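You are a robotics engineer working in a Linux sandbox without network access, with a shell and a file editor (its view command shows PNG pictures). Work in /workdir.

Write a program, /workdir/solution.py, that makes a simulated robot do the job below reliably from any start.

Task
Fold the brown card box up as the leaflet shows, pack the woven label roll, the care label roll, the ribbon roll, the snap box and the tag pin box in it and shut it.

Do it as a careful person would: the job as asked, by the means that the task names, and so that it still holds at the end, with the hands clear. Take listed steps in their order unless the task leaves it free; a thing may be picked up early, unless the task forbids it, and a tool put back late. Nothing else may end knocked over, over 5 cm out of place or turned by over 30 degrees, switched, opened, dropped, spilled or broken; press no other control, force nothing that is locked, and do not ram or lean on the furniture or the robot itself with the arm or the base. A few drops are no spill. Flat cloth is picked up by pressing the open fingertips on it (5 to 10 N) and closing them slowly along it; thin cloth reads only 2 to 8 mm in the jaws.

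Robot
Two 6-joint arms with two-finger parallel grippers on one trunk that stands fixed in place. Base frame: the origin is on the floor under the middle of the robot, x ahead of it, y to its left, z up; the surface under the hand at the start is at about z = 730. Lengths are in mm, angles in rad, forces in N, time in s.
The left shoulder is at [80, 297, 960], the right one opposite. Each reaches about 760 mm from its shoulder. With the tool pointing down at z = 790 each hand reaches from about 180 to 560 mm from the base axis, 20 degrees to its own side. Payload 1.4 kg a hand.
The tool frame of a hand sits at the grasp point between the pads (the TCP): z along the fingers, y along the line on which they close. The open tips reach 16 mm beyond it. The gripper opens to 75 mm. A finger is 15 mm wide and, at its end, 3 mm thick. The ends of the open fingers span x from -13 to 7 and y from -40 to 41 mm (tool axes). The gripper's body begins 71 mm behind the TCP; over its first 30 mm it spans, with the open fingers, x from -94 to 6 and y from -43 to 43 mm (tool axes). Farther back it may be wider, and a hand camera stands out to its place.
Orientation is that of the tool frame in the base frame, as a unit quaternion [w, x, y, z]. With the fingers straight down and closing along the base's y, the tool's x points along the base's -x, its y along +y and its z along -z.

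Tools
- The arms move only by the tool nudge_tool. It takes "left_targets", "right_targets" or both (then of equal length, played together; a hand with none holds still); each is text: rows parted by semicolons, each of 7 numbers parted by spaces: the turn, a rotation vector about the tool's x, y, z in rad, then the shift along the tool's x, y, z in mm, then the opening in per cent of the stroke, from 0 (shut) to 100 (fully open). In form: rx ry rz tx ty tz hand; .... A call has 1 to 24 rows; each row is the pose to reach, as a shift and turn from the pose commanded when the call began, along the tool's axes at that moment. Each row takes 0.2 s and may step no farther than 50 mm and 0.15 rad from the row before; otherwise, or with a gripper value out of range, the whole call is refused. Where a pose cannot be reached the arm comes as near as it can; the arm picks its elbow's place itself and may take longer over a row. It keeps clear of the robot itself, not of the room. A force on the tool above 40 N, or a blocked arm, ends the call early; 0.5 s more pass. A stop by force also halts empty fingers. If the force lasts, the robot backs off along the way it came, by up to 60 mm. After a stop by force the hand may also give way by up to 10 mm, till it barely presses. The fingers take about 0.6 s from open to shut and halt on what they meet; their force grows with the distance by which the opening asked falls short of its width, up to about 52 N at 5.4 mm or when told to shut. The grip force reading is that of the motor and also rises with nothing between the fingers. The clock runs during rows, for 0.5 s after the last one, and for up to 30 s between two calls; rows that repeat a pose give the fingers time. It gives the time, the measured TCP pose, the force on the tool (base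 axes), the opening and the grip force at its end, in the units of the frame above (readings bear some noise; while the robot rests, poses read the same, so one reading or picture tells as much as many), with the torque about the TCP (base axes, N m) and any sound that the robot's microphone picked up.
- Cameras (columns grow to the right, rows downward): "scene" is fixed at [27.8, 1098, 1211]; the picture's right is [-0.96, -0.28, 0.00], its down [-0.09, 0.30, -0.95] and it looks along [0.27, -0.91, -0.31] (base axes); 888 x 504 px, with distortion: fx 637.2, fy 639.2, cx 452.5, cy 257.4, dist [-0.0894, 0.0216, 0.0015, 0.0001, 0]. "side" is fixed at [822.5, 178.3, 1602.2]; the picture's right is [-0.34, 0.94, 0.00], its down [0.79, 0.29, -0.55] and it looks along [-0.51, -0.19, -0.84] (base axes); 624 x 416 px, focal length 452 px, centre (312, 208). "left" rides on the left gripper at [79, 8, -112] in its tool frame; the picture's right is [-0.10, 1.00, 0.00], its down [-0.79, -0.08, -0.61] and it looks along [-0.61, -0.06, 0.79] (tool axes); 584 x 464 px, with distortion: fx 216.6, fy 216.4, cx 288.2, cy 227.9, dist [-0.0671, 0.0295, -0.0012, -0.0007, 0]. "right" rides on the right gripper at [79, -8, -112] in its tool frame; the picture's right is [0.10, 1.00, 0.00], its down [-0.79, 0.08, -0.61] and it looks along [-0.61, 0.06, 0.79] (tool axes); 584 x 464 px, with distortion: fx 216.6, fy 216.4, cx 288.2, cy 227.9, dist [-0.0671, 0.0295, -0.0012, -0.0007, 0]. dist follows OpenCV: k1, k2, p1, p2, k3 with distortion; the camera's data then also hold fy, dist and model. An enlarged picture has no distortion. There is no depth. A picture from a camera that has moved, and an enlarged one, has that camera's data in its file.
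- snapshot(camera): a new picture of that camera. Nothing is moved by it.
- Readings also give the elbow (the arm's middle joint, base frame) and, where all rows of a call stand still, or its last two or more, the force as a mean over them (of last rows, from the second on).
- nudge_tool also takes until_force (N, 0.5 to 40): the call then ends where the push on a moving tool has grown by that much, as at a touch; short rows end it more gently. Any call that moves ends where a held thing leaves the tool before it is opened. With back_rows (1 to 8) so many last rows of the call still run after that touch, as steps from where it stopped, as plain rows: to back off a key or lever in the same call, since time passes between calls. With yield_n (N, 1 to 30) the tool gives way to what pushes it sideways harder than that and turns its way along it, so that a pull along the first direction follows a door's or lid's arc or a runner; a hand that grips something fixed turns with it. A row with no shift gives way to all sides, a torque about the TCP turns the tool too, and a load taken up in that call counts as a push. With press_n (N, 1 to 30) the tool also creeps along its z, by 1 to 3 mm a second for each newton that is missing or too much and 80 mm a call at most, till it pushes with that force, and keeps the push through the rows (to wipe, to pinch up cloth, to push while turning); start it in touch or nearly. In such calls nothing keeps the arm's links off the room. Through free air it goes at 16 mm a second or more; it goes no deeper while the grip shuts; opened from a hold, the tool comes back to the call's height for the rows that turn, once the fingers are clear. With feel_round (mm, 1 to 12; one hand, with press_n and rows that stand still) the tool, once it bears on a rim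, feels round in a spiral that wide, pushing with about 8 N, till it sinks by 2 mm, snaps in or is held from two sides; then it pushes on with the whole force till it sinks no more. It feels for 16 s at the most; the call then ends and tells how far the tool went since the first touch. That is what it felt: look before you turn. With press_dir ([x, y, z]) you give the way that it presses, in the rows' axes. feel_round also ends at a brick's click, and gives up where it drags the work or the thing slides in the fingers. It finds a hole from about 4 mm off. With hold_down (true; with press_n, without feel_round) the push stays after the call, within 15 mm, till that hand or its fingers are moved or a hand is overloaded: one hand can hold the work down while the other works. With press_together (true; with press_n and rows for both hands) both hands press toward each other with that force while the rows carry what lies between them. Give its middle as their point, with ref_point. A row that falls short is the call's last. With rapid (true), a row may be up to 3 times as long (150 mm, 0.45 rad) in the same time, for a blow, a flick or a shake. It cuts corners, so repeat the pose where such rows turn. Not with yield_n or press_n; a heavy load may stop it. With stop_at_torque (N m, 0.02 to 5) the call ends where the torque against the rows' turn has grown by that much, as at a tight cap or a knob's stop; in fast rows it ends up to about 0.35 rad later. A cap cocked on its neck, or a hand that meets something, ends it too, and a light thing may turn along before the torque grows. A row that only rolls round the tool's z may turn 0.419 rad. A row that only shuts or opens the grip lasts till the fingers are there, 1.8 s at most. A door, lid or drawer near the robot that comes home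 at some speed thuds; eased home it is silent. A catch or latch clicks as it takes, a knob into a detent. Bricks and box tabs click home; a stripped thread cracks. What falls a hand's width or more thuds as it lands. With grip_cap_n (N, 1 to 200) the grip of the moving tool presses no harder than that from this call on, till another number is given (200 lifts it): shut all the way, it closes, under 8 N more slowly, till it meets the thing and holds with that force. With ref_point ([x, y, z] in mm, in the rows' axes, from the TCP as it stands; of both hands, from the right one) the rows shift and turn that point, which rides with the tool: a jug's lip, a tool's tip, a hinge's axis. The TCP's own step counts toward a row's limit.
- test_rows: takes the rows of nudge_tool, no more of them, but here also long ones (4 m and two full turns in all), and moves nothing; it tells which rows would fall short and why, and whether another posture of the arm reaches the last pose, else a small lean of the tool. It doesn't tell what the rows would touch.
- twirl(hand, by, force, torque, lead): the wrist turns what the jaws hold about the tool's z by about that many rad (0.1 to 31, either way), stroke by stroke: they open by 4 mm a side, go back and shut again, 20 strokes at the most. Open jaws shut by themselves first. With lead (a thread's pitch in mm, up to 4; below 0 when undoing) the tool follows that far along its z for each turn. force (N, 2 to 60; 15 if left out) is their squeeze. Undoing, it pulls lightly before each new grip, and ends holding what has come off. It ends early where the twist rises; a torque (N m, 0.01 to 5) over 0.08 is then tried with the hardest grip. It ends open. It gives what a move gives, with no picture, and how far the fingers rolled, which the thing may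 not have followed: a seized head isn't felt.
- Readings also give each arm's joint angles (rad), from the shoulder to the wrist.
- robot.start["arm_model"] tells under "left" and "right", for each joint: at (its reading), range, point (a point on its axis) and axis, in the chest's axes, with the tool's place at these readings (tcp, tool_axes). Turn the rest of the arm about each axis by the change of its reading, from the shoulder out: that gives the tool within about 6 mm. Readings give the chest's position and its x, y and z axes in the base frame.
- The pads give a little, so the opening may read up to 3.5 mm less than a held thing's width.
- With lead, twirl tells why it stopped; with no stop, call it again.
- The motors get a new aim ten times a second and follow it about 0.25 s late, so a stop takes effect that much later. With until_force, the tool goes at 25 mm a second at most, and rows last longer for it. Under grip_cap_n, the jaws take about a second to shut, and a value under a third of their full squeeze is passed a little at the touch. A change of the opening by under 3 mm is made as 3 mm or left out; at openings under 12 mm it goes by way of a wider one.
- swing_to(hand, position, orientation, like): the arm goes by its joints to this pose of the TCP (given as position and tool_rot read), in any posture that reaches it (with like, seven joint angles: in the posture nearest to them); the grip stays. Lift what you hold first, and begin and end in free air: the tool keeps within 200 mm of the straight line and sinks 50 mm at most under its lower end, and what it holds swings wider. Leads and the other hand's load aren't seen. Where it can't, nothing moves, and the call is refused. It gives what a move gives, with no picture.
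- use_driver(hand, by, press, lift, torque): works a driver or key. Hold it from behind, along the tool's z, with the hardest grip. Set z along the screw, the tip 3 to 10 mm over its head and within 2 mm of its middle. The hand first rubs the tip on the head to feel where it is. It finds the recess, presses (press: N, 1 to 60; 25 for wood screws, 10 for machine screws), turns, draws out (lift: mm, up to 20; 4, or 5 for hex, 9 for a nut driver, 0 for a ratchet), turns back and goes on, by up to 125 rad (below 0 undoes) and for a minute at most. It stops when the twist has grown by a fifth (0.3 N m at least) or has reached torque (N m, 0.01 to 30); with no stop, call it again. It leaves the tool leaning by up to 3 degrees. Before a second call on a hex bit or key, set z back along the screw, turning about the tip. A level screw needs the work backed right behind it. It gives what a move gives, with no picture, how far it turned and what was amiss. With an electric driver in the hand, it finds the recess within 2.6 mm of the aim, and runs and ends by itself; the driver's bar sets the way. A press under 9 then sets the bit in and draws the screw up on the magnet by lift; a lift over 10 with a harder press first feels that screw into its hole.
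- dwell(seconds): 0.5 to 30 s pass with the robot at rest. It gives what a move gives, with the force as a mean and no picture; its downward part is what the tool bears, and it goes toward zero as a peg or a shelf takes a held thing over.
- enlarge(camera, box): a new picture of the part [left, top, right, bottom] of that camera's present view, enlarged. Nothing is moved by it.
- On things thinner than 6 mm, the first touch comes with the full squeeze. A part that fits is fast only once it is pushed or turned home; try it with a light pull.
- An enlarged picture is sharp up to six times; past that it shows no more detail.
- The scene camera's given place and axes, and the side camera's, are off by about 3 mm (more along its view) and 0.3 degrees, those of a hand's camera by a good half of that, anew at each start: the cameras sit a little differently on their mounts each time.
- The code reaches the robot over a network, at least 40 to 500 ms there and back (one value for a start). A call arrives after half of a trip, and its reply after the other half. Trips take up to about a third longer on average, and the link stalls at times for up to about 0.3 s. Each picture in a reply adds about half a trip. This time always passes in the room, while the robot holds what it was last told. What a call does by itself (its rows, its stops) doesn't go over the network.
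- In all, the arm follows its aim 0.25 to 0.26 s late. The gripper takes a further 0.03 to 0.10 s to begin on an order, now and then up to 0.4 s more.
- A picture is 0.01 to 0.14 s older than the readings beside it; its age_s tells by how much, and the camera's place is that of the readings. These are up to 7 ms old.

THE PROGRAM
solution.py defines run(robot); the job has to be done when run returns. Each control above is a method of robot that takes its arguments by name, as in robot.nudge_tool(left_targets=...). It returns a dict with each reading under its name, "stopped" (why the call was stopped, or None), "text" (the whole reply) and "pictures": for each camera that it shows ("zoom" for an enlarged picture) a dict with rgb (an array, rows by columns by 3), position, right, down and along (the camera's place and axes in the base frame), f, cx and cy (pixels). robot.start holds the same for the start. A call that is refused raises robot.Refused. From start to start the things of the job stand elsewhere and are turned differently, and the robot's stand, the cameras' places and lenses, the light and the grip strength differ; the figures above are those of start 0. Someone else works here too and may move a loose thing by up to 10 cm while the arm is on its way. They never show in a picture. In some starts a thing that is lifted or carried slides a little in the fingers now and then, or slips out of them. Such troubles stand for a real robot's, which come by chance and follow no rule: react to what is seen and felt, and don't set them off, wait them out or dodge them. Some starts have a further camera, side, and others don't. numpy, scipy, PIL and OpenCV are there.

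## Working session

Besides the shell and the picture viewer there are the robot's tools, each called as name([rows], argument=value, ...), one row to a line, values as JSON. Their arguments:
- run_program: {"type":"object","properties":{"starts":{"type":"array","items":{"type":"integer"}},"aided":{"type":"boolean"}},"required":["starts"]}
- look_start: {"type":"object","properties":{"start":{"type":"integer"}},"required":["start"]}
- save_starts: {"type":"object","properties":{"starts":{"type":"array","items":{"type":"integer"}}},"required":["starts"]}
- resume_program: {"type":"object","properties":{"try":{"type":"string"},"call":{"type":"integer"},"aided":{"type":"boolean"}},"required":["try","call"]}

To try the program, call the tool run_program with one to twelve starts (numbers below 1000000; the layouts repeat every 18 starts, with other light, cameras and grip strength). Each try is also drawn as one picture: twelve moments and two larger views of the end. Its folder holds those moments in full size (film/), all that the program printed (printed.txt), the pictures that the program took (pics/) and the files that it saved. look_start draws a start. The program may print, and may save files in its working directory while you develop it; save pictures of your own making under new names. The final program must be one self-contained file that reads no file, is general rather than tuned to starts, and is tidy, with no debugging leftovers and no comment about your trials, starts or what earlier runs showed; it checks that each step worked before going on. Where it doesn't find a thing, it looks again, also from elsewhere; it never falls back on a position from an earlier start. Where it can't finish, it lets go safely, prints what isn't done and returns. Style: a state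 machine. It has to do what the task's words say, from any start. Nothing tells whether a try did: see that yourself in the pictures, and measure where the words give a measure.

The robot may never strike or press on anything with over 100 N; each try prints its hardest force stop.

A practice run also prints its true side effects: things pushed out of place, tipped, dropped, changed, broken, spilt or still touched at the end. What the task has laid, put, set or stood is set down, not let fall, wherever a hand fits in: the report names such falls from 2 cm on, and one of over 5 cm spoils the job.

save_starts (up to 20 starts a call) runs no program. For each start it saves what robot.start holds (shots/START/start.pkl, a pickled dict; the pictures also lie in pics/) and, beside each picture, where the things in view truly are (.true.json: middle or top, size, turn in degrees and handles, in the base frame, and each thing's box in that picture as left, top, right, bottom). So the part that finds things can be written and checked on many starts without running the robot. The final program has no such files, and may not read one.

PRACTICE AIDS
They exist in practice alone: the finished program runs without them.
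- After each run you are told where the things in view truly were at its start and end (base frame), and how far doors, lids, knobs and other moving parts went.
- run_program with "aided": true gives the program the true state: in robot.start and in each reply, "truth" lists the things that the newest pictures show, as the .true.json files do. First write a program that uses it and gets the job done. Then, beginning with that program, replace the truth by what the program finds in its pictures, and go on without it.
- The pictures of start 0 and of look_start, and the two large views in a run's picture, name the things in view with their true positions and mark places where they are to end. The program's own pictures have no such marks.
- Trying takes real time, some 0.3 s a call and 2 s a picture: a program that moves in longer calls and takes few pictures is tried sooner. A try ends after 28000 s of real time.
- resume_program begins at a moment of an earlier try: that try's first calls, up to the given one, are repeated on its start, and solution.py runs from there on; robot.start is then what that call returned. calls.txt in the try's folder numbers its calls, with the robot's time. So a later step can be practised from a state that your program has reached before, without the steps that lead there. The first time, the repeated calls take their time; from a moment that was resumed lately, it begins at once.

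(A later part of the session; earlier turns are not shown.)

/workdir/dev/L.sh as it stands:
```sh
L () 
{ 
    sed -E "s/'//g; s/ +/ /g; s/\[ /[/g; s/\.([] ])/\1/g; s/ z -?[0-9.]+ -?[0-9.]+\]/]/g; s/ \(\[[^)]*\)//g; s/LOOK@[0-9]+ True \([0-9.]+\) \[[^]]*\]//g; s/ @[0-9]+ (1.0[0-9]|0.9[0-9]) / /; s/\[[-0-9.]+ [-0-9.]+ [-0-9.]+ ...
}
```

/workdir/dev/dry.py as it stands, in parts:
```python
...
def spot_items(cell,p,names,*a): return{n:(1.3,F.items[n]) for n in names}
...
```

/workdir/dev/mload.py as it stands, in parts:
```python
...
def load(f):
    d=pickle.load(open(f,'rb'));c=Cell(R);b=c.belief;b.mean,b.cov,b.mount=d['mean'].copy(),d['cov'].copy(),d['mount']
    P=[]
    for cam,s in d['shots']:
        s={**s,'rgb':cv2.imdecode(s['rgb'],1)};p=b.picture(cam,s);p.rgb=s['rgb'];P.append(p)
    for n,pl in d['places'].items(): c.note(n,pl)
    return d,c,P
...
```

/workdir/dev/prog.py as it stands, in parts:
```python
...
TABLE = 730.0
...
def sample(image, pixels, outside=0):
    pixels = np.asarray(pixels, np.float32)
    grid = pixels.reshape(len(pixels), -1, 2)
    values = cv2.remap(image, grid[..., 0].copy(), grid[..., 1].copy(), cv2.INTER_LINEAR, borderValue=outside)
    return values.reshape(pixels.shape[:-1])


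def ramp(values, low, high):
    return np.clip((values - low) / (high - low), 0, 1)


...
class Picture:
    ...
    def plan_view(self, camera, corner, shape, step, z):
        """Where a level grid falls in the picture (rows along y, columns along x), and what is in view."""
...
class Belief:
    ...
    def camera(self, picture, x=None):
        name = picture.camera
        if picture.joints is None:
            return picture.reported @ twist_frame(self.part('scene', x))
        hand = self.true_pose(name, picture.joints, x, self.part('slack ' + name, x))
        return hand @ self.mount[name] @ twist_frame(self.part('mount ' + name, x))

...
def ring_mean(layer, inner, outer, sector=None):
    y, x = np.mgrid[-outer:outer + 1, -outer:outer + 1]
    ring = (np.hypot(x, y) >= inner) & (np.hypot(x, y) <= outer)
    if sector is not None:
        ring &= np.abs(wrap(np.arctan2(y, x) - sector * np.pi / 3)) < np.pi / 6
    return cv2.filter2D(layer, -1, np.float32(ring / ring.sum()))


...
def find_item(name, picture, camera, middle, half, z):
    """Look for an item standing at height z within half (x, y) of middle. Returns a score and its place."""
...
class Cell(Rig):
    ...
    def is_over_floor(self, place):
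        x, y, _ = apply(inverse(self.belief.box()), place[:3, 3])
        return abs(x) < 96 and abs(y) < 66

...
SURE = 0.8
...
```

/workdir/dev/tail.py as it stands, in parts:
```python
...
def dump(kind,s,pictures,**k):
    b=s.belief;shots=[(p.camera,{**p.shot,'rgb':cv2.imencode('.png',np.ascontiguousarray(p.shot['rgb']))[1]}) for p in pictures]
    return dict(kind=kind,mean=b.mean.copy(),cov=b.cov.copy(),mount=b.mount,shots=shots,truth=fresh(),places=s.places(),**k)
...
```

```bash
cd /workdir; sed -n 231,440p src/6_folding.py; cat src/3_finding.py
```

```text
    belief.expect(name,leave-2,3);belief.loosen('box',[6,6,0.03])
def plan_front(cell,key_steps,rows,counter):
    crease=cell.belief.crease('front');obstacles=cell.obstacles(skip=FRONT_WALL)
    workers=cell.options(grips((-15,0,15)),key_steps,lambda grip:abs(grip.station)/5+120*abs(grip.lean),obstacles)
    worker,helper,_=cell.team(workers,cell.holders(product((-35,0,35),rows),obstacles,counter*crease[:3,0]))
    return worker.hand,worker.choice,pressing(helper.choice[0])
def lift_front(cell,fully):
    """Push on the edge of the flat front wall: a little way to break its creases, or fully upright."""
    belief=cell.belief;crease=belief.crease('front');span,lift,shove=95.5,4.1,10.5
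    def at(grip,x,z,force=None): return finger(crease,grip,x,z,force,60,-0.12,outer=True)
    def chord(grip,angle,push):
        c,s=cos_sin(angle);return at(grip,(span-1)*c,(span-1)*s-HALF_CARD,(-push,(lift*min(1,angle/17)-push*s)/c))
    def arc(grip,angle):
        c,s=cos_sin(angle);return at(grip,(span-1)*c+2*s,0.9*(span-1)*s-4,(-lift*(1.7-0.6*s),0.3*lift*c))
    def key_steps(grip): return[at(grip,span,0,(-7,0)),arc(grip,90) if fully else chord(grip,25,shove),at(grip,span+8,60)]
    hand,grip,hold_down=plan_front(cell,key_steps,(30,45),4)
    hold_down=cell.approach(hand,at(grip,span+9,0),hold_down);crease=belief.crease('front')
    cell.descend(hand,[at(grip,span+9,8),at(grip,span+9,0,(0,-2))],hold_down)
    cell.braced(hand,[at(grip,span,0,(-5,-2))],hold_down,0.8,30,hold=1)
    if fully:
        cell.move(hand,[arc(grip,angle) for angle in range(6,61,3)],60)
        cell.follow(hand,[[arc(grip,angle) for angle in angles] for angles in((68,76,84),(88,92))],5,14);cell.stay(hand,5)
        cell.move(hand,[arc(grip,75),at(grip,55,72),at(grip,85,70),at(grip,85,125)],100)
    else:
        way=[chord(grip,angle,shove) for angle in[*np.linspace(2,25,13)]+[25]*5]
        cell.move(hand,[at(grip,span,0,(-shove,-1))]*3+way+[chord(grip,25,8)],60)
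        cell.move(hand,[chord(grip,17,6),chord(grip,8,3),at(grip,span+12,8),at(grip,span+14,60)])
    cell.let_go(OTHER[hand])
    for name in FRONT_WALL: belief.expect(name,48 if fully and name=='front' else 1,5 if fully else 2)
    for name in SIDES+EARS[:2]: belief.loosen(name,3*fully)
def front_point(angles,depth,offset=0):
    """A point (x, z) at some depth on the inner wall, and that wall's normal."""
    c,s=cos_sin(np.cumsum(angles));normal=np.array([-s[2],c[2]])
    return np.array([45,6.7,depth])@np.c_[c,s]-offset*normal,normal
LOCKED=dict(zip(FRONT_WALL+SIDES+EARS[:2],(89.4,88,91,90,90,89.6,89.6)))
def roll_front(cell):
    """Raise the front wall, roll the inner wall down behind it with one finger, and pinch the two together.

    Leaning the pinch inwards then drives the inner finger down, and with it the tabs into their slots.
    """
    belief=cell.belief;crease=belief.crease('front');front,top,inner=(belief.angle(name) for name in FRONT_WALL)
    def at(grip,z,force=None,width=52,tilt=0,x=2.5):
        """The outer finger is at x, the inner one at height z."""
        return finger(crease,grip,x-width/np.hypot(1,tilt),z,force,width,-tilt)
    def pinch(grip,z,width,down=0,lean=0.08): return at(grip,z,(0,-down),max(width,9),-lean)._replace(width=width)
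    def on_inner(grip,angles,force):
        (x,z),normal=front_point(angles,33,2);return finger(crease,grip,x,z,force*normal,52,-0.55)
    def way_up(grip):
        if front>80: return[at(grip,26,None,40,x=12)]
        if top+inner>50: return[at(grip,58,(push,0),tilt=0.55,x=x) for x,push in((85,0),(32,0),(2.5,-4))]
        start=np.array([front,0.8*(top+inner),0.2*(top+inner)]);upright=np.r_[91,start[1:]+[10,6]]
        way=[*np.linspace(start,upright,6),*np.linspace(upright,(91,62,12),4)[1:]]
        return[on_inner(grip,start-[14,0,0],0)]+[on_inner(grip,angles,min(4.5,1.5+i/2)) for i,angles in enumerate(way)]
    def key_steps(grip):
        way=way_up(grip);return[way[0],way[-1],pinch(grip,16,12,15,0.3),way[0].up(45)]
    hand,grip,hold_down=plan_front(cell,key_steps,(20,38),3)
    hold_down=cell.approach(hand,way_up(grip)[0],hold_down,45);crease=belief.crease('front')
    cell.descend(hand,way_up(grip)[:1],hold_down,3*crease[:3,0]);down=0
    if front<=80:
        cell.clicks=0
        over=[at(grip,z,(-2.5,-4),width,tilt) for z,width,tilt in((50,48,0.42),(42,44,0.28),(35,41,0.14),(28,38,0))]
        down=4-cell.follow(hand,[way_up(grip)[1:],over],5,7,2,60)[2]
    for width in(32,26,21,16,11,3):
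        step=pinch(grip,np.interp(width,[17,38],[14,25]),width,down)
        cell.move(hand,[step],30,hold=2,grip_cap_n=55);down=np.clip(down+0.2*(cell.reached(hand,step)-step.point)[2],0,9)
    z=np.clip(tip_of(cell.pose(hand))[2]-crease[2,3],8,25)
    for lean in(0.2,0.3,0.38):
        cell.move(hand,[pinch(grip,z,3,15,lean)],hold=2)
        if cell.clicks>1: break
    opened=pinch(grip,z,9,0,lean)._replace(width=30);cell.move(hand,[pinch(grip,z,3,4,lean)],hold=1)
    cell.move(hand,[opened]*3+[at(grip,z+5,None,26,x=10),at(grip,80,None,26,x=10)]);cell.let_go(OTHER[hand])
    for name,angle in LOCKED.items():
        if cell.clicks or name in FRONT_WALL: belief.expect(name,angle,0.7 if cell.clicks else 4)
def seat_front(cell):
    """Press on the locked front wall with the fingertips across it, so that its top is level."""
    def seat(choice):
        crease=cell.belief.crease('front');station,lean,roll=choice
        return pressing(tool(apply(crease,[-4,station,47]),lean*crease[:3,1]-UP,roll*crease[:3,0]),20)
    def key_steps(choice): return[seat(choice),seat(choice).up(45)]
    choices=product((-25,0,25),(-0.2,0,0.2),(1,-1))
    plan=cell.best(cell.options(choices,key_steps,lambda c:abs(c[0])/10+20*abs(c[1]),cell.obstacles(skip=FRONT_WALL)))
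    hand=plan.hand;cell.approach(hand,seat(plan.choice),height=45);press=seat(plan.choice)
    press=press._replace(pose=cell.creep(hand,press.up(7))@press.pose)
    cell.move(hand,[press._replace(force=press.force*part) for part in(0,0.25,0.5,0.75,1)],hold=3);cell.let_go(hand)
def lift_back(cell):
    """Lift the lid by a wing, so that the back wall's crease takes a set."""
    belief=cell.belief;highest=54
    def at(choice,angle,width=0):
        name,tilt,roll=choice;lid=min(0.55*angle,4);axes=belief.crease('back')[:3,:3]
        centre=apply(belief.crease(name,{'back':angle,'lid':lid}),[0,0,24])
        c,s=cos_sin(tilt+0.36*(angle+lid));pose=axes_frame(roll*axes[:,1],axes@[s,0,-c],centre)
        c,s=cos_sin(angle+lid-15)
        return Step(pose,width,4.2*min(1,angle/12)*axes@[-s,0,c],centre)
    def key_steps(choice): return[at(choice,0,30),at(choice,highest,30),at(choice,0,30).up(50)]
    workers=[]
    for name in WINGS:
        later=belief.standing({'back':highest,'lid':8},[name])
        found=cell.options(product([name],(-15,0,10),(1,-1)),key_steps,lambda choice:abs(choice[1])/5,cell.obstacles(skip=[name]))
        workers+=[option for option in found if cell.rate(option.hand,key_steps(option.choice)[1:2],later)[0]>0]
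    helpers=cell.holders(product((-55,-30,0,30,55),(-25,5)),cell.obstacles())
    worker,helper,_=cell.team(sorted(workers,key=lambda option:-option.value),helpers);hand,choice=worker.hand,worker.choice
    hold_down=cell.approach(hand,at(choice,0,34),pressing(helper.choice[0]),55)
    cell.descend(hand,[at(choice,0,34)],hold_down);cell.move(hand,[at(choice,0)],hold=3,grip_cap_n=18)
    cell.move(hand,[at(choice,angle) for angle in np.linspace(4,highest,15)],hold=2)
    rest=at(choice,sprung_back(highest),34).slack()
    cell.move(hand,[at(choice,0.75*highest),rest._replace(width=0),rest,rest,rest,rest.back(45)]);cell.let_go(OTHER[hand])
    belief.expect('back',27,6);belief.expect('lid',0,3);belief.expect(choice[0],90,3)
def press_lid(cell):
    """Press a lid home whose flap and wings are inside."""
    belief=cell.belief;height=apply(belief.crease('flap'),[-20,0,-HALF_CARD])[2]-TABLE-HALF_CARD
    plan=cell.best(cell.holders(product((-20,0,20),(-40,)),cell.obstacles(),z=height));hand=plan.hand
    over=pressing(plan.choice[0]);cell.approach(hand,over,height=50);home=pressing(raised(over.pose,46.6-height),18)
    cell.move(hand,[over.up(3),home.slack(),home],40,hold=4);cell.let_go(hand)
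    for name,angle in(('back',88),('lid',92),('flap',87)): belief.expect(name,angle,2)
def lid_point(back,lid,depth,offset=HALF_CARD):
    """A point (x, z) at some depth on the lid's outside in the back crease's frame, and the lid's normal."""
    c,s=cos_sin(back+lid);normal=np.array([-s,c])
    return 45.1*np.array(cos_sin(back))+depth*np.array([c,s])-offset*normal,normal
TUCKED=117
class Lid:
    """The steps with which one hand pushes the lid over and the other one tucks in its flap."""
    def __init__(self,cell):
        self.cell=cell;self.back,self.lid,self.flap=(cell.belief.angle(name) for name in('back','lid','flap'))
        self.bowed=self.lid+0.7*(15+0.67*self.lid)*(self.lid<25);self.is_down=self.back+self.lid>145
    def push(self,grip,back,lid,moment,gap=0,more=(0,0)):
        """On the lid's outside; past upright the jaws open, so that the rear finger backs the back wall."""
        crease=self.cell.belief.crease('back')
        if back+lid<75:
            (x,z),normal=lid_point(back,lid,123);force=moment/123*unit(normal*[1,0.5])*(1+0.8*normal[1])
            return finger(crease,grip,x+gap-1,z-27,force,0,-0.35)
        over=np.clip((back+lid-100)/27,0,1);depth=100-30*over;(x,z),normal=lid_point(back,lid,depth)
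        force=moment/depth*(normal-[0,0.45*abs(normal[0])*over])*[1-0.4*over,1]+more
        return finger(crease,grip,x+gap+3,z,force,OPEN*over,-0.35-0.23*over)
    def rise(self,grip):
        angles=np.linspace(self.back,90,int((90-self.back)/4)+2);shares=np.minimum(1,(angles-self.back+6)/(0.67*self.back+15))
        return[self.push(grip,back,self.lid+share*(self.bowed-self.lid),300*share) for back,share in zip(angles,shares)]
    def tuck(self,grip,lid,flap,gap=0):
        c,s=cos_sin(90+lid+flap);normal=np.array([-s,c])
        x,z=lid_point(90,lid,123,0)[0]+24*np.array([c,s])-(HALF_CARD+gap)*normal
        force=7*np.clip((flap-self.flap+8)/(0.67*self.flap+18),0,1)*(gap==0)
        return finger(self.cell.belief.crease('back'),grip,x-3,max(z,49),force*normal,0,0.45)
    def hold_down(self,grip,force=20):
        """On top of the front wall, leaning away from the lid."""
        return finger(self.cell.belief.crease('back'),grip,-129.5,46.5,(0,-force),0,0.55)
    def take_up(self,shutting):
        """Plan both hands, hover, look and come down. Returns the pushing hand and both grips."""
        cell=self.cell;counter=5*cell.belief.crease('back')[:3,0]
        def pushes(grip):
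            steps=[self.push(grip,self.back,self.lid,0,12),self.push(grip,90,self.bowed,300)]
            return[self.push(grip,90,88,370,0,(0,-12)),self.push(grip,90,37,370)]*shutting+steps
        def ready(grip): return self.tuck(grip,66,self.flap,30) if self.is_down else self.hold_down(grip)
        def helps(grip):
            steps=[self.tuck(grip,66,self.flap,14),self.tuck(grip,68,TUCKED),self.tuck(grip,77,TUCKED)]
            return[ready(grip).adding(counter)]+steps*shutting
        leans=(-0.3,0,0.3);swept=cell.obstacles({'back':91,'lid':66 if shutting else 15},FRONT_WALL+('flap',))
        workers=cell.options(grips((-60,-30,0,30,60),leans),pushes,grip_cost,cell.obstacles(skip=COVER),alone=int(shutting))
        worker,helper,_=cell.team(workers,cell.options(grips((-40,-20,0,20,40),leans),helps,grip_cost,swept))
        hand,grip,hold=worker.hand,worker.choice,helper.choice
        cell.travel({hand:self.push(grip,self.back,self.lid,0,25).up(70),OTHER[hand]:ready(hold).up(55)});cell.look(*HANDS)
        cell.descend(hand,[self.push(grip,self.back,self.lid,0,gap).up(8*self.is_down) for gap in(20,4)],ready(hold))
        if not self.is_down: cell.braced(hand,self.rise(grip),self.hold_down(hold),1.8)
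        return hand,grip,hold
    def raise_back(self):
        """Stand the back wall up. It leans out again until the lid holds it."""
        cell=self.cell;hand,grip,hold=self.take_up(False);cell.stay(hand,5)
        clear=self.push(grip,44,8,0,22)
        cell.braced(hand,[self.push(grip,70,8,150),self.push(grip,50,6,0),clear,clear.up(70)],self.hold_down(hold),1.8,100)
        cell.let_go(OTHER[hand]);cell.belief.expect('back',46,4);cell.belief.expect('lid',1,3)
    def shut(self):
        """Push the lid over, bend its flap in behind the front wall, and press it home."""
        cell=self.cell;belief=cell.belief;hand,grip,hold=self.take_up(True);helper=OTHER[hand]
        for first,last,share,press in((self.bowed,30,1.2,20),(max(34,self.bowed),50,1,15)):
            if first<last:
                way=[self.push(grip,90,lid,345) for lid in np.linspace(first,last,6)]
                cell.braced(hand,way,self.hold_down(hold,press),share,60)
        if not self.is_down:
            cell.move(helper,[self.hold_down(hold,2),self.hold_down(hold).up(8),self.tuck(hold,66,self.flap,30)])
        inward=belief.crease('back')[:3,0];ways={hand:-UP,helper:inward};extra=dict.fromkeys(HANDS,0)
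        def steer(lids,flaps,tries,moment=320):
            """Both hands go on together, and each makes up for its lag."""
            for attempt in range(tries):
                steps={hand:[self.push(grip,90,lid,moment).adding(-extra[hand]*UP) for lid in lids]}
                if flaps:
                    steps[helper]=[self.tuck(hold,*angles).adding(extra[helper]*inward) for angles in zip(lids,flaps)]
                    steps[hand]=[push.adding(-0.8*(tuck.force@inward)*inward) for push,tuck in zip(*steps.values())]
                cell.move_both({side:way[-1:] if attempt else way for side,way in steps.items()},50,hold=1)
                lags={side:(way[-1].point-cell.reached(side,way[-1]))@ways[side] for side,way in steps.items()}
                if max(map(abs,lags.values()))<2.5: break
                for side,lag in lags.items(): extra[side]=np.clip(extra[side]+np.clip(0.3*lag,-2.5,2.5),-5,6)
        if not self.is_down:
            steer((54,58,62,66),None,3);belief.expect('back',90.5,1);belief.expect('lid',66,4)
            cell.settle_on([cell.snapshot(helper)],0.2)
            cell.move(helper,[self.tuck(hold,66,self.flap,gap) for gap in(14,3)],60)
            steer([66]*4,[*np.linspace(self.flap,100,4)],2);steer((67,68),(110,TUCKED),3)
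        else: steer((69,69,69),(85,100,TUCKED),5,0)
        steer((74,77,79),[TUCKED]*3,2)
        away=[self.tuck(hold,79,95,8),self.tuck(hold,75,90,20),self.tuck(hold,75,90,40).up(40)]
        pushes=[self.push(grip,90,lid,340,0,(0,-down)) for lid,down in((80,1),(84,4),(91,9))]
        cell.move_both({helper:away,hand:pushes},50,hold=5)
        free=Step(frame(p=4*belief.crease('back')[:3,0])@cell.aim(hand))
        cell.move(hand,[free,free.back(20),free.back(90)],50)
        for name,angle in(('back',88),('lid',92),('flap',87)): belief.expect(name,angle,2)
"§ Finding the items"
def colour_map(picture,colour):
    """How much each pixel looks like the body of an item of that colour."""
    red,yellow=picture.red,picture.yellow
    if colour=='red': return np.clip(red-np.abs(yellow),0,1.3)
    if colour=='blue': return ramp(-yellow,0.05,0.35)*ramp(-red,0.02,0.2)
    if colour=='green': return ramp(-red,0.05,0.35)*ramp(yellow,0.0,0.15)
    return picture.light if colour=='white' else -picture.light
def ring_mean(layer,inner,outer,sector=None):
    y,x=np.mgrid[-outer:outer+1,-outer:outer+1];ring=(np.hypot(x,y)>=inner)&(np.hypot(x,y)<=outer)
    if sector is not None: ring&=np.abs(wrap(np.arctan2(y,x)-sector*np.pi/3))<np.pi/6
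    return cv2.filter2D(layer,-1,np.float32(ring/ring.sum()))
def roll_response(colour,layer,tint):
    """How well a roll is centred on each pixel of a plan view at 1 mm a pixel; 1 is a sure match."""
    sectors=range(6)
    if colour=='white':
        steps=np.sort([ring_mean(layer,17,21,s)-ring_mean(layer,25,29,s) for s in sectors],0)
        core=ring_mean(layer,8,10);groove=np.minimum(ring_mean(layer,0,4),ring_mean(layer,13,16))-core
        rough=np.sqrt(np.maximum(ring_mean(layer**2,13,20)-ring_mean(layer,13,20)**2,0))
        plain=ramp(rough,0.16,0.08)*ramp(ring_mean(tint,12,20),0.25,0.15)
        return np.sqrt(np.maximum(steps[1]+steps[2],0)*np.maximum(groove+0.005,0)/0.015)*plain
    body=np.min([ring_mean(layer,12,19,s) for s in sectors],0);response=body-ring_mean(layer,0,8)
    if colour=='red': return response/0.35*ramp(body,0.35,0.6)
    own=ring_mean(tint,12,19)
    contrasts=[np.maximum(body-ring_mean(layer,27,31,s),2*(ring_mean(tint,27,31,s)-own)) for s in sectors]
    return response/0.6*ramp(np.sort(contrasts,0)[2],0.1,0.35)*ramp(own,0.6,0.4)
def match_carton(name,layer,slant):
    """Match a small box's label, rim and sides in a plan view. Returns the score, the pixel and the turn."""
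    half=45;best=(0,None,0)
    def paint(corners):
        mask=np.zeros((2*half+1,)*2,np.uint8)
        return np.float32(cv2.fillConvexPoly(mask,cv2.convexHull(np.int32((corners[:,:2]+half)*8)),1,shift=3))
    for offsets in(np.arange(0,180,9),np.arange(-6,7,1.5)):
        for yaw in best[2]+np.radians(offsets):
            top,label=(item_outline(name,grow)@rot_z(yaw).T for grow in(0,-3.5))
            template=cv2.GaussianBlur(paint(np.r_[top,top+slant])-paint(label),(0,0),1.2)
            _,peak,_,at=cv2.minMaxLoc(cv2.matchTemplate(layer,template,cv2.TM_CCOEFF_NORMED))
            if peak>best[0]: best=(peak,np.array(at)+half,yaw)
    return best[0]/0.6,best[1],best[2]
def find_item(name,picture,camera,middle,half,z):
    """Look for an item standing at height z within half (x, y) of middle. Returns a score and its place."""
    item=ITEMS[name];top=z+item.height;edge=36
    colour=np.float32(colour_map(picture,item.colour))
    def plan(middle,half):
        corner=np.round(middle[:2])-half
        return corner,*picture.plan_view(camera,corner,(2*half[1]+1,2*half[0]+1),1,top)
    corner,pixels,seen=plan(middle,np.array(half)+edge);layer=sample(colour,pixels)
    if item.is_round:
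        tint=sample(np.float32(np.hypot(picture.red,picture.yellow)),pixels)
        response=roll_response(item.colour,layer,tint)*(ring_mean(np.float32(seen),0,24)>0.97)
        _,score,_,at=cv2.minMaxLoc(cv2.GaussianBlur(response,(0,0),1.5)[edge:-edge,edge:-edge])
        return score,frame(p=[*(corner+at+edge),z])
    _,amount,_,at=cv2.minMaxLoc(ring_mean(layer,0,34)[edge:-edge,edge:-edge])
    if amount<0.04: return 0,None
    middle=corner+at+edge;corner,pixels,seen=plan(middle,np.array([75,75]))
    slant=(camera[:3,3]-[*middle,top])*item.height/(camera[2,3]-z)
    score,at,yaw=match_carton(name,sample(colour,pixels),slant)
    if at is None or not seen[at[1]-28:at[1]+29,at[0]-28:at[0]+29].all(): return 0,None
    return score,frame(rot_z(yaw),[*(corner+at),z])
```

```bash
cd /workdir; cat dev/itest.py; cat dev/L2.sh; ls runs/103_start11 | head -30; ls runs/103_start11/i*.pkl | head -50
```

```text
"""itest.py glob name: find scores for an item where it is in the box"""
from mload import *
from multiprocessing import Pool
cv2.setNumThreads(1)
name=[n for n in ITEMS if n.startswith(sys.argv[2])][0]
def one(f):
    d=pickle.load(open(f,'rb'));t=d['truth'].get(name)
    if t is None or (t[2]-ITEMS[name].height/2>731.5)!=('out' not in sys.argv): return None
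    d,c,P=load(f);p=P[0];cam=c.belief.camera(p);z=t[2]-ITEMS[name].height/2
    px,seen=p.plan_view(cam,t[:2]-45,(91,91),1,z+ITEMS[name].height)
    if not seen[20:70,20:70].all(): return None
    s,pl=find_item(name,p,cam,t[:3],(15,15),z);im=cv2.remap(p.rgb,*np.float32(px).transpose(2,0,1).copy(),cv2.INTER_LINEAR)[...,::-1].copy()
    cv2.putText(im,'%.2f'%s,(0,10),0,.4,(0,255,255));return f,s,im,None if pl is None else pl[:2,3]-t[:2]
if __name__=='__main__':
    R=[r for r in Pool(2).map(one,sorted(f for g in sys.argv[1].split(',') for f in glob.glob('/workdir/runs/'+g+'/i*.pkl'))) if r]
    print(len(R),'below',sum(r[1]<SURE for r in R),np.percentile([r[1] for r in R],[10,25,50,75]).round(2),'err90',np.percentile([np.hypot(*r[3]) for r in R if r[1]>=SURE],90).round(1))
    R=[r for r in R if r[1]<SURE];R=R[::len(R)//40+1];I=[r[2] for r in R]+[np.zeros((91,91,3),np.uint8)]*(-len(R)%10)
    if I: cv2.imwrite('/workdir/v/m.png',np.vstack([np.hstack(I[i:i+10]) for i in range(0,len(I),10)]))
. /workdir/dev/L.sh
M () { L $1 400 | sed -E 's/\(-?[0-9.]+ z-?[0-9]+ w([0-9]+)\)/\1/g; s/stopped in row ([0-9]+) \(([lr])[a-z]* hand\): /r\1\2 /g; s/\(the readings are.*//; s/ +/ /g' | cut -c1-${2:-210}; }
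calls.txt
film
film.png
i0029.pkl
i0033.pkl
i0318.pkl
i0320.pkl
i0561.pkl
i0563.pkl
i0580.pkl
i0583.pkl
i0585.pkl
i0602.pkl
i0606.pkl
i0610.pkl
i0614.pkl
i0618.pkl
i0622.pkl
i0631.pkl
i0635.pkl
i0639.pkl
i0643.pkl
i0647.pkl
i0656.pkl
i0660.pkl
i0664.pkl
i0668.pkl
i0672.pkl
i0681.pkl
i0685.pkl
runs/103_start11/i0029.pkl
runs/103_start11/i0033.pkl
runs/103_start11/i0318.pkl
runs/103_start11/i0320.pkl
runs/103_start11/i0561.pkl
runs/103_start11/i0563.pkl
runs/103_start11/i0580.pkl
runs/103_start11/i0583.pkl
runs/103_start11/i0585.pkl
runs/103_start11/i0602.pkl
runs/103_start11/i0606.pkl
runs/103_start11/i0610.pkl
runs/103_start11/i0614.pkl
runs/103_start11/i0618.pkl
runs/103_start11/i0622.pkl
runs/103_start11/i0631.pkl
runs/103_start11/i0635.pkl
runs/103_start11/i0639.pkl
runs/103_start11/i0643.pkl
runs/103_start11/i0647.pkl
runs/103_start11/i0656.pkl
runs/103_start11/i0660.pkl
runs/103_start11/i0664.pkl
runs/103_start11/i0668.pkl
runs/103_start11/i0672.pkl
runs/103_start11/i0681.pkl
runs/103_start11/i0685.pkl
runs/103_start11/i0689.pkl
runs/103_start11/i0693.pkl
runs/103_start11/i0697.pkl
runs/103_start11/i0706.pkl
runs/103_start11/i0710.pkl
runs/103_start11/i0714.pkl
runs/103_start11/i0718.pkl
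runs/103_start11/i0722.pkl
runs/103_start11/i0731.pkl
runs/103_start11/i0735.pkl
runs/103_start11/i0739.pkl
runs/103_start11/i0743.pkl
runs/103_start11/i0747.pkl
runs/103_start11/i0756.pkl
runs/103_start11/i0760.pkl
runs/103_start11/i0764.pkl
runs/103_start11/i0768.pkl
runs/103_start11/i0772.pkl
runs/103_start11/i0781.pkl
runs/103_start11/i0785.pkl
runs/103_start11/i0789.pkl
runs/103_start11/i0793.pkl
runs/103_start11/i0797.pkl
```

```bash
cd /workdir/dev; python3 itest.py '103_start11' care; cat mload.py; cat ../src/2_pictures.py | sed -n 1,80p
```

```text
35 below 18 [0.29 0.35 0.48 2.89] err90 8.1
import pickle,glob,sys,os,time
sys.path.insert(0,'/workdir/dev')
from prog import *
import prog
AB=lambda n:''.join(w[0] for w in n.split()) if ' ' in n else n
START=pickle.load(open('/workdir/shots/0/start.pkl','rb'))
class R: start=START
def load(f):
    d=pickle.load(open(f,'rb'));c=Cell(R);b=c.belief;b.mean,b.cov,b.mount=d['mean'].copy(),d['cov'].copy(),d['mount']
    P=[]
    for cam,s in d['shots']:
        s={**s,'rgb':cv2.imdecode(s['rgb'],1)};p=b.picture(cam,s);p.rgb=s['rgb'];P.append(p)
    for n,pl in d['places'].items(): c.note(n,pl)
    return d,c,P
def overlay(b,p,k=2,draw=True,pad=15):
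    im=cv2.resize(p.rgb,None,fx=k,fy=k,interpolation=cv2.INTER_CUBIC)[...,::-1].copy();V=b.view(p);F=panel_frames(b.angles())
    pts=apply(V,fold_points(F,RIM_PANEL,RIM_POINT));px=p.project(pts);ok=p.sees(pts,px)
    if draw:
        for q in px[ok][::2]: cv2.circle(im,tuple(np.int32((q+.5)*k)),1,(0,255,0),-1)
    lo=np.maximum(0,(px[ok].min(0)-pad)*k).astype(int);hi=((px[ok].max(0)+pad)*k).astype(int)
    return im[lo[1]:hi[1],lo[0]:hi[0]]
def row(ims,out='/workdir/v/m.png'):
    h=max(i.shape[0] for i in ims);cv2.imwrite(out,np.hstack([np.pad(i,((0,h-i.shape[0]),(0,4),(0,0))) for i in ims]))
"§ Pictures"
def sample(image,pixels,outside=0):
    pixels=np.asarray(pixels,np.float32);grid=pixels.reshape(len(pixels),-1,2)
    values=cv2.remap(image,grid[...,0].copy(),grid[...,1].copy(),cv2.INTER_LINEAR,borderValue=outside)
    return values.reshape(pixels.shape[:-1])
def ramp(values,low,high): return np.clip((values-low)/(high-low),0,1)
def camera_frame(shot):
    u,_,v=np.linalg.svd(np.stack([shot['right'],shot['down'],shot['along']],1))
    return frame(u@v,shot['position'])
class Picture:
    """One picture with its lens, its reported camera pose and maps of its colours."""
    def __init__(self,camera,shot):
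        self.camera=camera;self.reported=camera_frame(shot);self.joints=None
        self.focal=np.array([shot['f'],shot.get('fy',shot['f'])]);self.centre=np.array([shot['cx'],shot['cy']])
        self.distortion=shot.get('dist',[0]*5)
        rgb=cv2.GaussianBlur(np.float32(shot['rgb']),(0,0),0.7)+2
        value=rgb.mean(2);self.shape=value.shape;self.light=np.log(value)
        red=np.log(rgb[...,0]/rgb[...,1]);yellow=np.log(rgb[...,1]/rgb[...,2])
        grey=self.grey_point(red,yellow,value);self.red=red-grey[0];self.yellow=yellow-grey[1]
        brown=(self.red*0.165+self.yellow*0.255)/0.0923;off_brown=(self.red*0.255-self.yellow*0.165)/0.304
        self.card=np.float32(ramp(brown,0,1)*np.exp(-(off_brown/0.11)**4)*ramp(brown,2.4,1.9))
        is_card=self.card>0.8;usual=np.median(value[is_card] if is_card.sum()>200 else value)
        dark=np.uint8((value<0.62*usual)&(self.card<0.5))
        dark=cv2.morphologyEx(dark,cv2.MORPH_OPEN,np.ones((5,5),np.uint8))
        self.free=np.float32(1-cv2.dilate(dark,np.ones((7,7),np.uint8)))
    @staticmethod
    def grey_point(red,yellow,value):
        """The colour cast: the nearly grey colour that is commonest, counted together with its card brown."""
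        lit=(value>45)&(value<245)
        counts,reds,yellows=np.histogram2d(red[lit][::3],yellow[lit][::3],bins=100,range=[[-0.3,0.7]]*2)
        broad=cv2.blur(counts,(17,17));pairs=broad[:60,:60]+0.9*broad[17:77,26:86]
        score=cv2.GaussianBlur(counts,(0,0),1.5)[:60,:60]*(pairs>0.9*pairs.max())
        i,j=np.unravel_index(score.argmax(),score.shape)
        return float(reds[i]+0.005),float(yellows[j]+0.005)
    def project(self,points):
        depth=np.maximum(points[...,2],1e-3);x=points[...,0]/depth;y=points[...,1]/depth
        k1,k2,p1,p2,k3=self.distortion;r2=np.minimum(x*x+y*y,9);gain=1+r2*(k1+r2*(k2+r2*k3))
        u=x*gain+2*p1*x*y+p2*(r2+2*x*x);v=y*gain+p1*(r2+2*y*y)+2*p2*x*y
        return np.stack([u,v],-1)*self.focal+self.centre
    def sees(self,points,pixels):
        ahead=(points[...,2]>20)&(np.hypot(points[...,0],points[...,1])<2.3*points[...,2])
        return ahead&(pixels>3).all(-1)&(pixels<np.array(self.shape[::-1])-4).all(-1)
    def plan_view(self,camera,corner,shape,step,z):
        """Where a level grid falls in the picture (rows along y, columns along x), and what is in view."""
        x,y=np.meshgrid(corner[0]+step*np.arange(shape[1]),corner[1]+step*np.arange(shape[0]))
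        points=apply(inverse(camera),np.stack([x,y,np.full(x.shape,z)],-1));pixels=self.project(points)
        seen=self.sees(points,pixels);pixels[~seen]=-9
        return pixels,seen
    def fill(self,mask,corners,value=1):
        """Paint a polygon that is given in the camera's frame."""
        kept=[]
        for a,b in zip(corners,np.roll(corners,-1,0)):
            if a[2]>=15: kept.append(a)
            if (a[2]>=15)!=(b[2]>=15): kept.append(a+(b-a)*(15-a[2])/(b[2]-a[2]))
        if len(kept)<3: return
        edge=np.linspace(kept,np.roll(kept,-1,0),10,endpoint=False,axis=1).reshape(-1,3)
        pixels=np.clip(self.project(edge),-4000,4000)
        cv2.fillPoly(mask,[np.int32((pixels*8).round())],value,shift=3)
    def box_mask(self,view,frames,sides=(-HALF_CARD,HALF_CARD)):
        mask=np.zeros(self.shape,np.uint8)
        for name,z in product(NAMES,sides): self.fill(mask,apply(view@frames[name],outline_of(name,z)))
        return np.float32(mask)
    def rims(self,view,frames):
        """The rims of all panels as seen: point on the blank, pixel, outward normal, weight, in view."""
        def seen_at(points): return apply(view,fold_points(frames,RIM_PANEL,points))
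        middle=seen_at(RIM_POINT);pixels=self.project(middle)
        along=self.project(seen_at(RIM_POINT+RIM_ALONG))-pixels;scale=np.linalg.norm(along,axis=1)+1e-9
        normals=np.c_[along[:,1],-along[:,0]]/scale[:,None]
        def outward(offset): return np.where(((self.project(seen_at(RIM_POINT+offset))-pixels)*normals).sum(1)<0,-1,1)
        normals*=outward(RIM_NORMAL)[:,None]
        points=RIM_POINT+np.outer(outward(HALF_CARD*UP),HALF_CARD*UP);pixels=self.project(seen_at(points))
        return points,pixels,normals,np.clip(scale*1.25,0.2,1),self.sees(middle,pixels)
    def silhouette(self,view,angles):
        """Those rim points that stand out against the background."""
        frames=panel_frames(angles);points,pixels,normals,weights,seen=self.rims(view,frames)
        beyond=pixels[:,None]+normals[:,None]*np.array([[2.5],[4],[6]])
        seen&=sample(self.box_mask(view,frames),beyond).max(1)<0.3
        return RIM_PANEL[seen],points[seen],pixels[seen],normals[seen],weights[seen]
    @cached_property
    def evidence(self):
```

View /workdir/v/m.png

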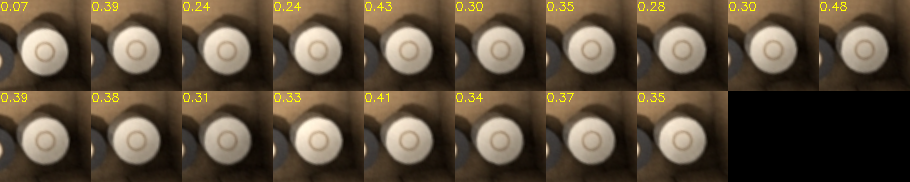

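```bash
cd /workdir/dev; cat > wtest.py <<'EOF'
from mload import *
name='care label roll'
for f in sys.argv[1:]:
    d,c,P=load(f);p=P[0];cam=c.belief.camera(p);t=d['truth'][name];z=t[2]-10
    px,seen=p.plan_view(cam,t[:2]-45,(91,91),1,z+20)
    layer=sample(np.float32(p.light),px);tint=sample(np.float32(np.hypot(p.red,p.yellow)),px)
    steps=np.sort([ring_mean(layer,17,21,s)-ring_mean(layer,25,29,s) for s in range(6)],0)
    core=ring_mean(layer,8,10);groove=np.minimum(ring_mean(layer,0,4),ring_mean(layer,13,16))-core
    rough=np.sqrt(np.maximum(ring_mean(layer**2,13,20)-ring_mean(layer,13,20)**2,0));T=ring_mean(tint,12,20)
    g=np.sqrt(np.maximum(steps[1]+steps[2],0)*np.maximum(groove+0.005,0)/0.015);g[:30]=0;g[60:]=0;g[:,:30]=0;g[:,60:]=0
    i=np.unravel_index(g.argmax(),g.shape)
    print(f[-9:],p.camera,'seen',seen[20:70,20:70].all(),'g %.2f rough %.3f tint %.3f'%(g[i],rough[i],T[i]),'red %.2f yel %.2f'%(ring_mean(sample(np.float32(p.red),px),12,20)[i],ring_mean(sample(np.float32(p.yellow),px),12,20)[i]),np.array(i)-45,spot_items(c,p,[name],t[:3],(110,110)).get(name,(0,))[0])
EOF
python3 wtest.py ../runs/103_start11/i05*.pkl ../runs/103_start11/i06[0-2]*.pkl; . L2.sh; M ../runs/103_start11 160 | grep -n -A25 -m1 -i "miss"
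```

```text
i0561.pkl right seen True g 2.48 rough 0.006 tint 0.016 red -0.01 yel 0.01 [13  2] 2.047755718231201
i0563.pkl right seen True g 2.54 rough 0.290 tint 0.009 red 0.01 yel 0.00 [14  1] 0
i0580.pkl right seen True g 0.06 rough 0.016 tint 0.022 red 0.00 yel -0.02 [ 7 11] 0
i0583.pkl right seen True g 3.21 rough 0.007 tint 0.005 red 0.00 yel -0.00 [11  4] 2.467069625854492
i0585.pkl right seen True g 2.13 rough 0.195 tint 0.019 red 0.01 yel 0.02 [14  1] 0
i0602.pkl right seen True g 4.82 rough 0.172 tint 0.018 red 0.01 yel 0.01 [ 7 -1] 0
i0606.pkl right seen False g 1.28 rough 1.570 tint 0.062 red 0.03 yel 0.05 [8 3] 0
i0610.pkl right seen False g 0.00 rough 0.000 tint 0.000 red -0.00 yel -0.00 [ -4 -13] 0
i0614.pkl right seen True g 4.93 rough 0.154 tint 0.025 red 0.02 yel 0.02 [5 0] 0
i0618.pkl right seen True g 3.76 rough 0.027 tint 0.008 red 0.00 yel -0.00 [ 8 -1] 3.056657314300537
i0622.pkl right seen False g 0.00 rough 0.000 tint 0.000 red 0.00 yel 0.00 [-45 -45] 0
51:> pick_up (care label roll,right,31,0.262) ITEM@583 clr 2.47 [4 11] 0 MISS@585 clr MISS@585 clr
52-> set_down None way n11 zmax61 s20 to [438 -12 733] clr [56 24] 380,-30,-6 MISS@602 clr MISS@602 clr
53-[602]> search = (care label roll)
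54-pack: the care label roll was not found
55-> withdraw 379,-30,-6 
56-[627]> search = (care label roll)
57-pack: the care label roll was not found
58-> withdraw 379,-30,-6 
59-[652]> search = (care label roll)
60-pack: the care label roll was not found
61-> withdraw 379,-30,-6 
62-[677]> search = (care label roll)
63-pack: the care label roll was not found
64-> withdraw 379,-30,-6 
65-[702]> search = (care label roll)
66-pack: the care label roll was not found
67-> withdraw 379,-30,-6 
68-[727]> search = (care label roll)
69-pack: the care label roll was not found
70-> withdraw 379,-30,-6 
71-[752]> search = (care label roll)
72-pack: the care label roll was not found
73-> withdraw 379,-30,-6 
74-[777]> search = (care label roll)
75-pack: the care label roll was not found
76-> withdraw 379,-30,-6 
```

```bash
cd /workdir/dev; grep -n "def spot_items" -A22 ../dev/*.py | grep -v prog.py | head -60; cat > w2.py <<'EOF'
from mload import *
name='care label roll'
for f in sys.argv[1:]:
    d,c,P=load(f);p=P[0];cam=c.belief.camera(p);t=d['truth'][name]
    print(f[-9:],len(P),[k for k in d if k not in('shots','mean','cov','mount','truth','places')],t.round(),cam[:3,3].round())
    for lean in(0,.45):
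        s,pl=find_item(name,p,cam,cam[:3,3]+[110+160*lean,0,0],(230,260),TABLE);print('  ',round(s,2),pl[:3,3],c.is_over_floor(pl))
EOF
python3 w2.py ../runs/103_start11/i061[48].pkl
```

```text
../dev/dry.py:28:def spot_items(cell,p,names,*a): return{n:(1.3,F.items[n]) for n in names}
../dev/dry.py-29-around(None,'set_down',lambda r,cell,*a:F.items.update(cell.places()))
../dev/dry.py-30-def fresh(n):
../dev/dry.py-31-    global F;F=Fake(n);return Job(F)
../dev/dry.py-32-if __name__=='__main__':
../dev/dry.py-33-    for n in map(int,sys.argv[1:]):
../dev/dry.py-34-        t=time.time();j=fresh(n)
../dev/dry.py-35-        try: j.run()
../dev/dry.py-36-        except GiveUp as e: flush();print('GIVEUP',e)
../dev/dry.py-37-        except Exception: flush();print(''.join(traceback.format_exc().splitlines(True)[-8:]))
../dev/dry.py-38-        flush();print(f'== {n}: calls {F.calls} rows {F.rows:.0f} pics {F.pics} cpu {time.time()-t:.0f} edge {j.cell.near_edge:.0f}')
--
--
../dev/tail.py:64:def spot_items(cell,p,names,middle,half):
../dev/tail.py-65-    r=_spot(cell,p,names,middle,half);t=fresh();bad=False
../dev/tail.py-66-    for n in names:
../dev/tail.py-67-        if n in r and n in t:
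../dev/tail.py-68-            e=r[n][1][:2,3]-t[n][:2];dy=0 if ITEMS[n].is_round else np.degrees(wrap(2*(yaw_of(r[n][1])-np.radians(t[n][3]))))/2
../dev/tail.py-69-            if np.abs(e).max()>8 or abs(dy)>7: note('ITEM@%d'%COUNT[0],AB(n),r[n][0],e,dy)
../dev/tail.py-70-        elif n not in r and half[0]<200: note('MISS@%d'%COUNT[0],AB(n))
../dev/tail.py-71-    pickle.dump(dump('items',cell,[p],names=names,middle=middle,half=half),open('i%04d.pkl'%COUNT[0],'wb'))
../dev/tail.py-72-    return r
../dev/tail.py-73-Cell.note=(lambda f:lambda s,n,p:(f(s,n,p),n in s.packed and np.abs(s.packed[n][:2,3]-SHOWN.get(n,999)).max()>3 and(note(AB(n),s.packed[n][:2,3].round()),SHOWN.update({n:s.packed[n][:2,3]}))))(Cell.note)
../dev/tail.py-74-KEYS='commanded heading adrift near_edge far_bound right_bound left_bound items packed variety'.split()
../dev/tail.py-75-def save(j,name):
../dev/tail.py-76-    c=j.cell;d={k:getattr(c,k) for k in KEYS};r={k:v for k,v in c.reply.items() if k.startswith(HANDS) or k=='t'}
../dev/tail.py-77-    d.update(clicks=c.clicks,wanted={h:tuple(w) for h,w in c.wanted.items()},hold=c.hold and tuple(c.hold),reply=r,mean=c.belief.mean,cov=c.belief.cov,mount=c.belief.mount,tries=dict(j.tries),prised=j.prised,in_doubt=j.in_doubt,stage=j.stage,state=name,count=COUNT[0])
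../dev/tail.py-78-    pickle.dump(d,open('s%04d.pkl'%COUNT[0],'wb'))
../dev/tail.py-79-def state(name):
../dev/tail.py-80-    f=getattr(Job,name)
../dev/tail.py-81-    @functools.wraps(f)
../dev/tail.py-82-    def g(j):
../dev/tail.py-83-        flush();save(j,name);note('[%d]'%COUNT[0])
../dev/tail.py-84-        if name==OPT.get('until') or COUNT[0]>int(OPT.get('calls',1500)): raise Stop
../dev/tail.py-85-        try: return f(j)
../dev/tail.py-86-        finally: flush()
i0614.pkl 1 ['kind', 'names', 'middle', 'half'] [435. -20. 743.  -3.   0.] [ 318. -133. 1056.]
   0.4 [435. -15. 730.] True
   0.4 [435. -15. 730.] True
i0618.pkl 1 ['kind', 'names', 'middle', 'half'] [435. -20. 743.  -3.   0.] [ 301. -352. 1058.]
   0.25 [ 298. -560.  730.] False
   0.25 [ 298. -560.  730.] False
```

```bash
cd /workdir/dev; ls ../runs/*/i*.pkl | wc -l; cat > w3.py <<'EOF'
from mload import *
from multiprocessing import Pool
cv2.setNumThreads(1)
name='care label roll'
def kern(inner,outer,fn):
    y,x=np.mgrid[-outer:outer+1,-outer:outer+1];r=np.hypot(x,y);ring=(r>=inner)&(r<=outer);w=fn(x,y,r)*ring
    return np.float32(w/np.sqrt((w**2).sum()*ring.sum()))
def one(f):
    d=pickle.load(open(f,'rb'));t=d['truth'].get(name)
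    if t is None: return None
    d,c,P=load(f);p=P[0];cam=c.belief.camera(p);z=t[2]-10
    if z>740: return None
    corner=np.round(cam[:2,3]+[150,0])-[266,296]
    px,seen=p.plan_view(cam,corner,(593,533),1,z+20)
    layer=sample(np.float32(p.light),px);tint=sample(np.float32(np.hypot(p.red,p.yellow)),px)
    steps=np.sort([ring_mean(layer,17,21,s)-ring_mean(layer,25,29,s) for s in range(6)],0)
    core=ring_mean(layer,8,10);groove=np.minimum(ring_mean(layer,0,4),ring_mean(layer,13,16))-core
    var=np.maximum(ring_mean(layer**2,13,20)-ring_mean(layer,13,20)**2,0)
    lin=sum(cv2.filter2D(layer,-1,kern(13,20,fn))**2 for fn in(lambda x,y,r:x,lambda x,y,r:y))
    hp=ring_mean(np.abs(layer-cv2.blur(layer,(5,5))),13,19)
    ok=ring_mean(np.float32(seen),0,24)>0.97
    g=np.sqrt(np.maximum(steps[1]+steps[2],0)*np.maximum(groove+0.005,0)/0.015)*ramp(ring_mean(tint,12,20),0.25,0.15)*ok
    Y,X=np.mgrid[:593,:533];dist=np.hypot(X+corner[0]-t[0],Y+corner[1]-t[1]);out=[]
    at=np.int32(t[:2]-corner);vis=36<at[0]<497 and 36<at[1]<557 and ok[at[1],at[0]]
    for w in(ramp(np.sqrt(var),.16,.08),ramp(np.sqrt(np.maximum(var-lin,0)),.16,.08),ramp(np.sqrt(np.maximum(var-lin,0)),.13,.06),ramp(hp,.03,.015),ramp(hp,.02,.01),1):
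        r=cv2.GaussianBlur(np.float32(g*w),(0,0),1.5);r[:36]=0;r[-36:]=0;r[:,:36]=0;r[:,-36:]=0
        out.append((r[dist<16].max() if vis else np.nan,r[dist>30].max()))
    return f,z>731.5,np.array(out)
if __name__=='__main__':
    fs=sorted(glob.glob('/workdir/runs/*/i*.pkl'));fs=[f for f in fs if '103_start11' not in f or f[-8:-4]<'0640']
    R=[r for r in Pool(2).map(one,fs[::int(sys.argv[1])]) if r];pickle.dump(R,open('/tmp/w3.pkl','wb'))
    A=np.array([r[2] for r in R]);inb=np.array([r[1] for r in R]);vis=~np.isnan(A[:,0,0])
    print(len(R),'in',(inb&vis).sum(),'out',(~inb&vis).sum())
    for k in range(A.shape[1]): print(k,'miss in',(A[inb&vis,k,0]<SURE).sum(),'miss out',(A[~inb&vis,k,0]<SURE).sum(),'false',(A[:,k,1]>=SURE).sum(),'false wins',((A[:,k,1]>=SURE)&~(A[:,k,0]>A[:,k,1])).sum())
EOF
time python3 w3.py 1
```

```text
519multiprocessing.pool.RemoteTraceback: 
"""
Traceback (most recent call last):
  File "/workdir/dev/w3.py", line 9, in one
    d=pickle.load(open(f,'rb'));t=d['truth'].get(name)
                                  ~^^^^^^^^^
KeyError: 'truth'
"""

The above exception was the direct cause of the following exception:

Traceback (most recent call last):
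  File "/workdir/dev/w3.py", line 31, in <module>
    R=[r for r in Pool(2).map(one,fs[::int(sys.argv[1])]) if r];pickle.dump(R,open('/tmp/w3.pkl','wb'))
                  ~~~~~~~~~~~^^^^^^^^^^^^^^^^^^^^^^^^^^^^
KeyError: 'truth'

real	1m30.424s
user	2m35.790s
sys	0m3.332s
```

```bash
cd /workdir/dev; sed -i "s/t=d\['truth'\].get(name)/t=d.get('truth',{}).get(name)/" w3.py; time python3 w3.py 1
```

```text
441 in 67 out 154
0 miss in 3 miss out 40 false 2 false wins 2
1 miss in 0 miss out 36 false 2 false wins 2
2 miss in 0 miss out 36 false 2 false wins 2
3 miss in 0 miss out 31 false 15 false wins 11
4 miss in 0 miss out 34 false 5 false wins 4
5 miss in 0 miss out 29 false 129 false wins 65
real	1m36.344s
user	3m3.543s
sys	0m4.218s
```

```bash
cd /workdir; . dev/L2.sh; M runs/103_start9 260 | head -40; grep -n "prise" runs/103_start9/printed.txt | head -8 | cut -c1-420
```

```text
 [0] s1.00 l1.00 r0.95 l0.99 r1.00 l1.02 l1.00 l0.99 r0.99 r1.01 r1.00
> search ITEM@29 clr 1.52 [11 2] 0 ITEM@29 sb 1.46 [10 1] -2 ITEM@29 tpb 1.51 [11 5] -3.5 ITEM@29 clr 1.31 [9 0] 0 ITEM@29 sb 1.5 [9 2] 4 ITEM@33 sb 1.44 [11 -1] -2 ITEM@33 tpb 1.49 [13 0] 4 ITEM@33 wlr 1.48 [10 4] 0 ITEM@33 rr 1.79 [9 2] 0 = ()
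[33]hold ribbon roll spot (right,0,1.57) s14
> pick_up (ribbon roll,right,0,1.57) ITEM@36 rr 1.72 [12 0] 0 ITEM@38 rr 1.75 [13 -2] 0
> set_down way n9 zmax35 s20 to [479 -305 730]
[49]> slide_box L s25 ((0,-140),left,0,0,9) R s25 ((0,200),right,0,0.25,9) gap32 396,35,181 
> prise right side R s22 (0,0,1,0) 75 75 74 74 49 = False 396,35,180 rs=2 rfe=0/0 rbe=-0/0
[77]> prise right side R s22 (-25,0,1,0) 75 75 68 60 59 74 67 67 43 = True
[92]> bend right side 170 R s25 (25,-0.15,1,0.2) L s17 gap42 392,34,182 rs=4 rfe=2/0 rbe=1/0
[107]> prise right side L s16 (0,0,-1,0) 75 75 72 72 41 = False 390,35,182 rs=5 rfe=1/0 rbe=1/0
[122]> bend right side 170 L s25 (-25,0.15,-1,0.2) R s16 gap42 391,36,181 rs=4 rfe=0/0 rbe=0/0
[137]> prise right side R s18 (-48,0,1,0) 74 74 71 71 52 = False 391,35,180 rs=4 rfe=1/0 rbe=0/0
[152]> prise right side R s19 (-48,0,1,0) 75 75 72 72 48 = False 390,36,180 rs=4 rfe=1/0 rbe=-0/0
[167]> prise right side R s17 (25,0,1,0) 74 74 70 70 46 = False 389,36,181 rs=2 rfe=2/0 rbe=2/0
[182]> prise right side R s16 (-25,0,1,0) 75 75 72 72 52 = False 388,36,181 rs=6 rfe=0/0 rbe=-1/0
[197]> bend right side 170 L s25 (-25,0.15,-1,0.2) R s18 gap38 390,40,179 [7.3 0.4 1 ] rs=3 rfe=1/0 rbe=2/1
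[212]Not done: could not fold the right side (state sides) The box is not shut Still to pack: woven label roll, care label roll, ribbon roll, snap box, tag pin box.
11:> prise right side R s22 (0,0,1,0) LOOK@65 True (0.966) [8.5 0.  0.6] (0.2 z-4 w75) (-0.8 z-5 w75) (-0.9 z-5 w74) (-0.8 z-5 w74) (0.1 z-5 w49) = False
14:> prise right side R s22 (-25,0,1,0) LOOK@80 True (0.955) [ 8.9 -1.3  0.8] (0.0 z-3 w75) (0.4 z-2 w75) (0.6 z-3 w68) (0.7 z-3 w60) (-0.4 z-3 w59) (-0.9 z-4 w74) (-1.7 z-5 w67) (-1.7 z-5 w67) (0.4 z-5 w43) = True
19:> prise right side L s16 (0,0,-1,0) LOOK@110 True (1.01) [ 6.7 -2.9  0.5] (-0.2 z0 w75) (-0.6 z-1 w75) (-0.9 z-1 w72) (-0.7 z-1 w72) (-1.2 z-3 w41) = False
25:> prise right side R s18 (-48,0,1,0) LOOK@140 True (0.962) [8.2 0.2 0.6] (0.0 z-4 w74) (-1.4 z-5 w74) (-1.8 z-6 w71) (-1.9 z-6 w71) (-0.1 z-5 w52) = False
28:> prise right side R s19 (-48,0,1,0) LOOK@155 True (0.962) [ 7.7 -0.3  0.7] (-0.1 z-4 w75) (-1.5 z-5 w75) (-1.7 z-6 w72) (-1.6 z-6 w72) (-0.5 z-6 w48) = False
31:> prise right side R s17 (25,0,1,0) LOOK@170 True (1.03) [ 8.1 -1.3  0.8] (-0.1 z-3 w74) (-1.0 z-4 w74) (-1.5 z-5 w70) (-1.5 z-5 w70) (-0.7 z-5 w46) = False
34:> prise right side R s16 (-25,0,1,0) LOOK@185 True (0.971) [ 8.5 -1.2  1. ] (-0.0 z-4 w75) (-1.7 z-5 w75) (-2.1 z-6 w72) (-2.1 z-6 w72) (-0.7 z-5 w52) = False
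```

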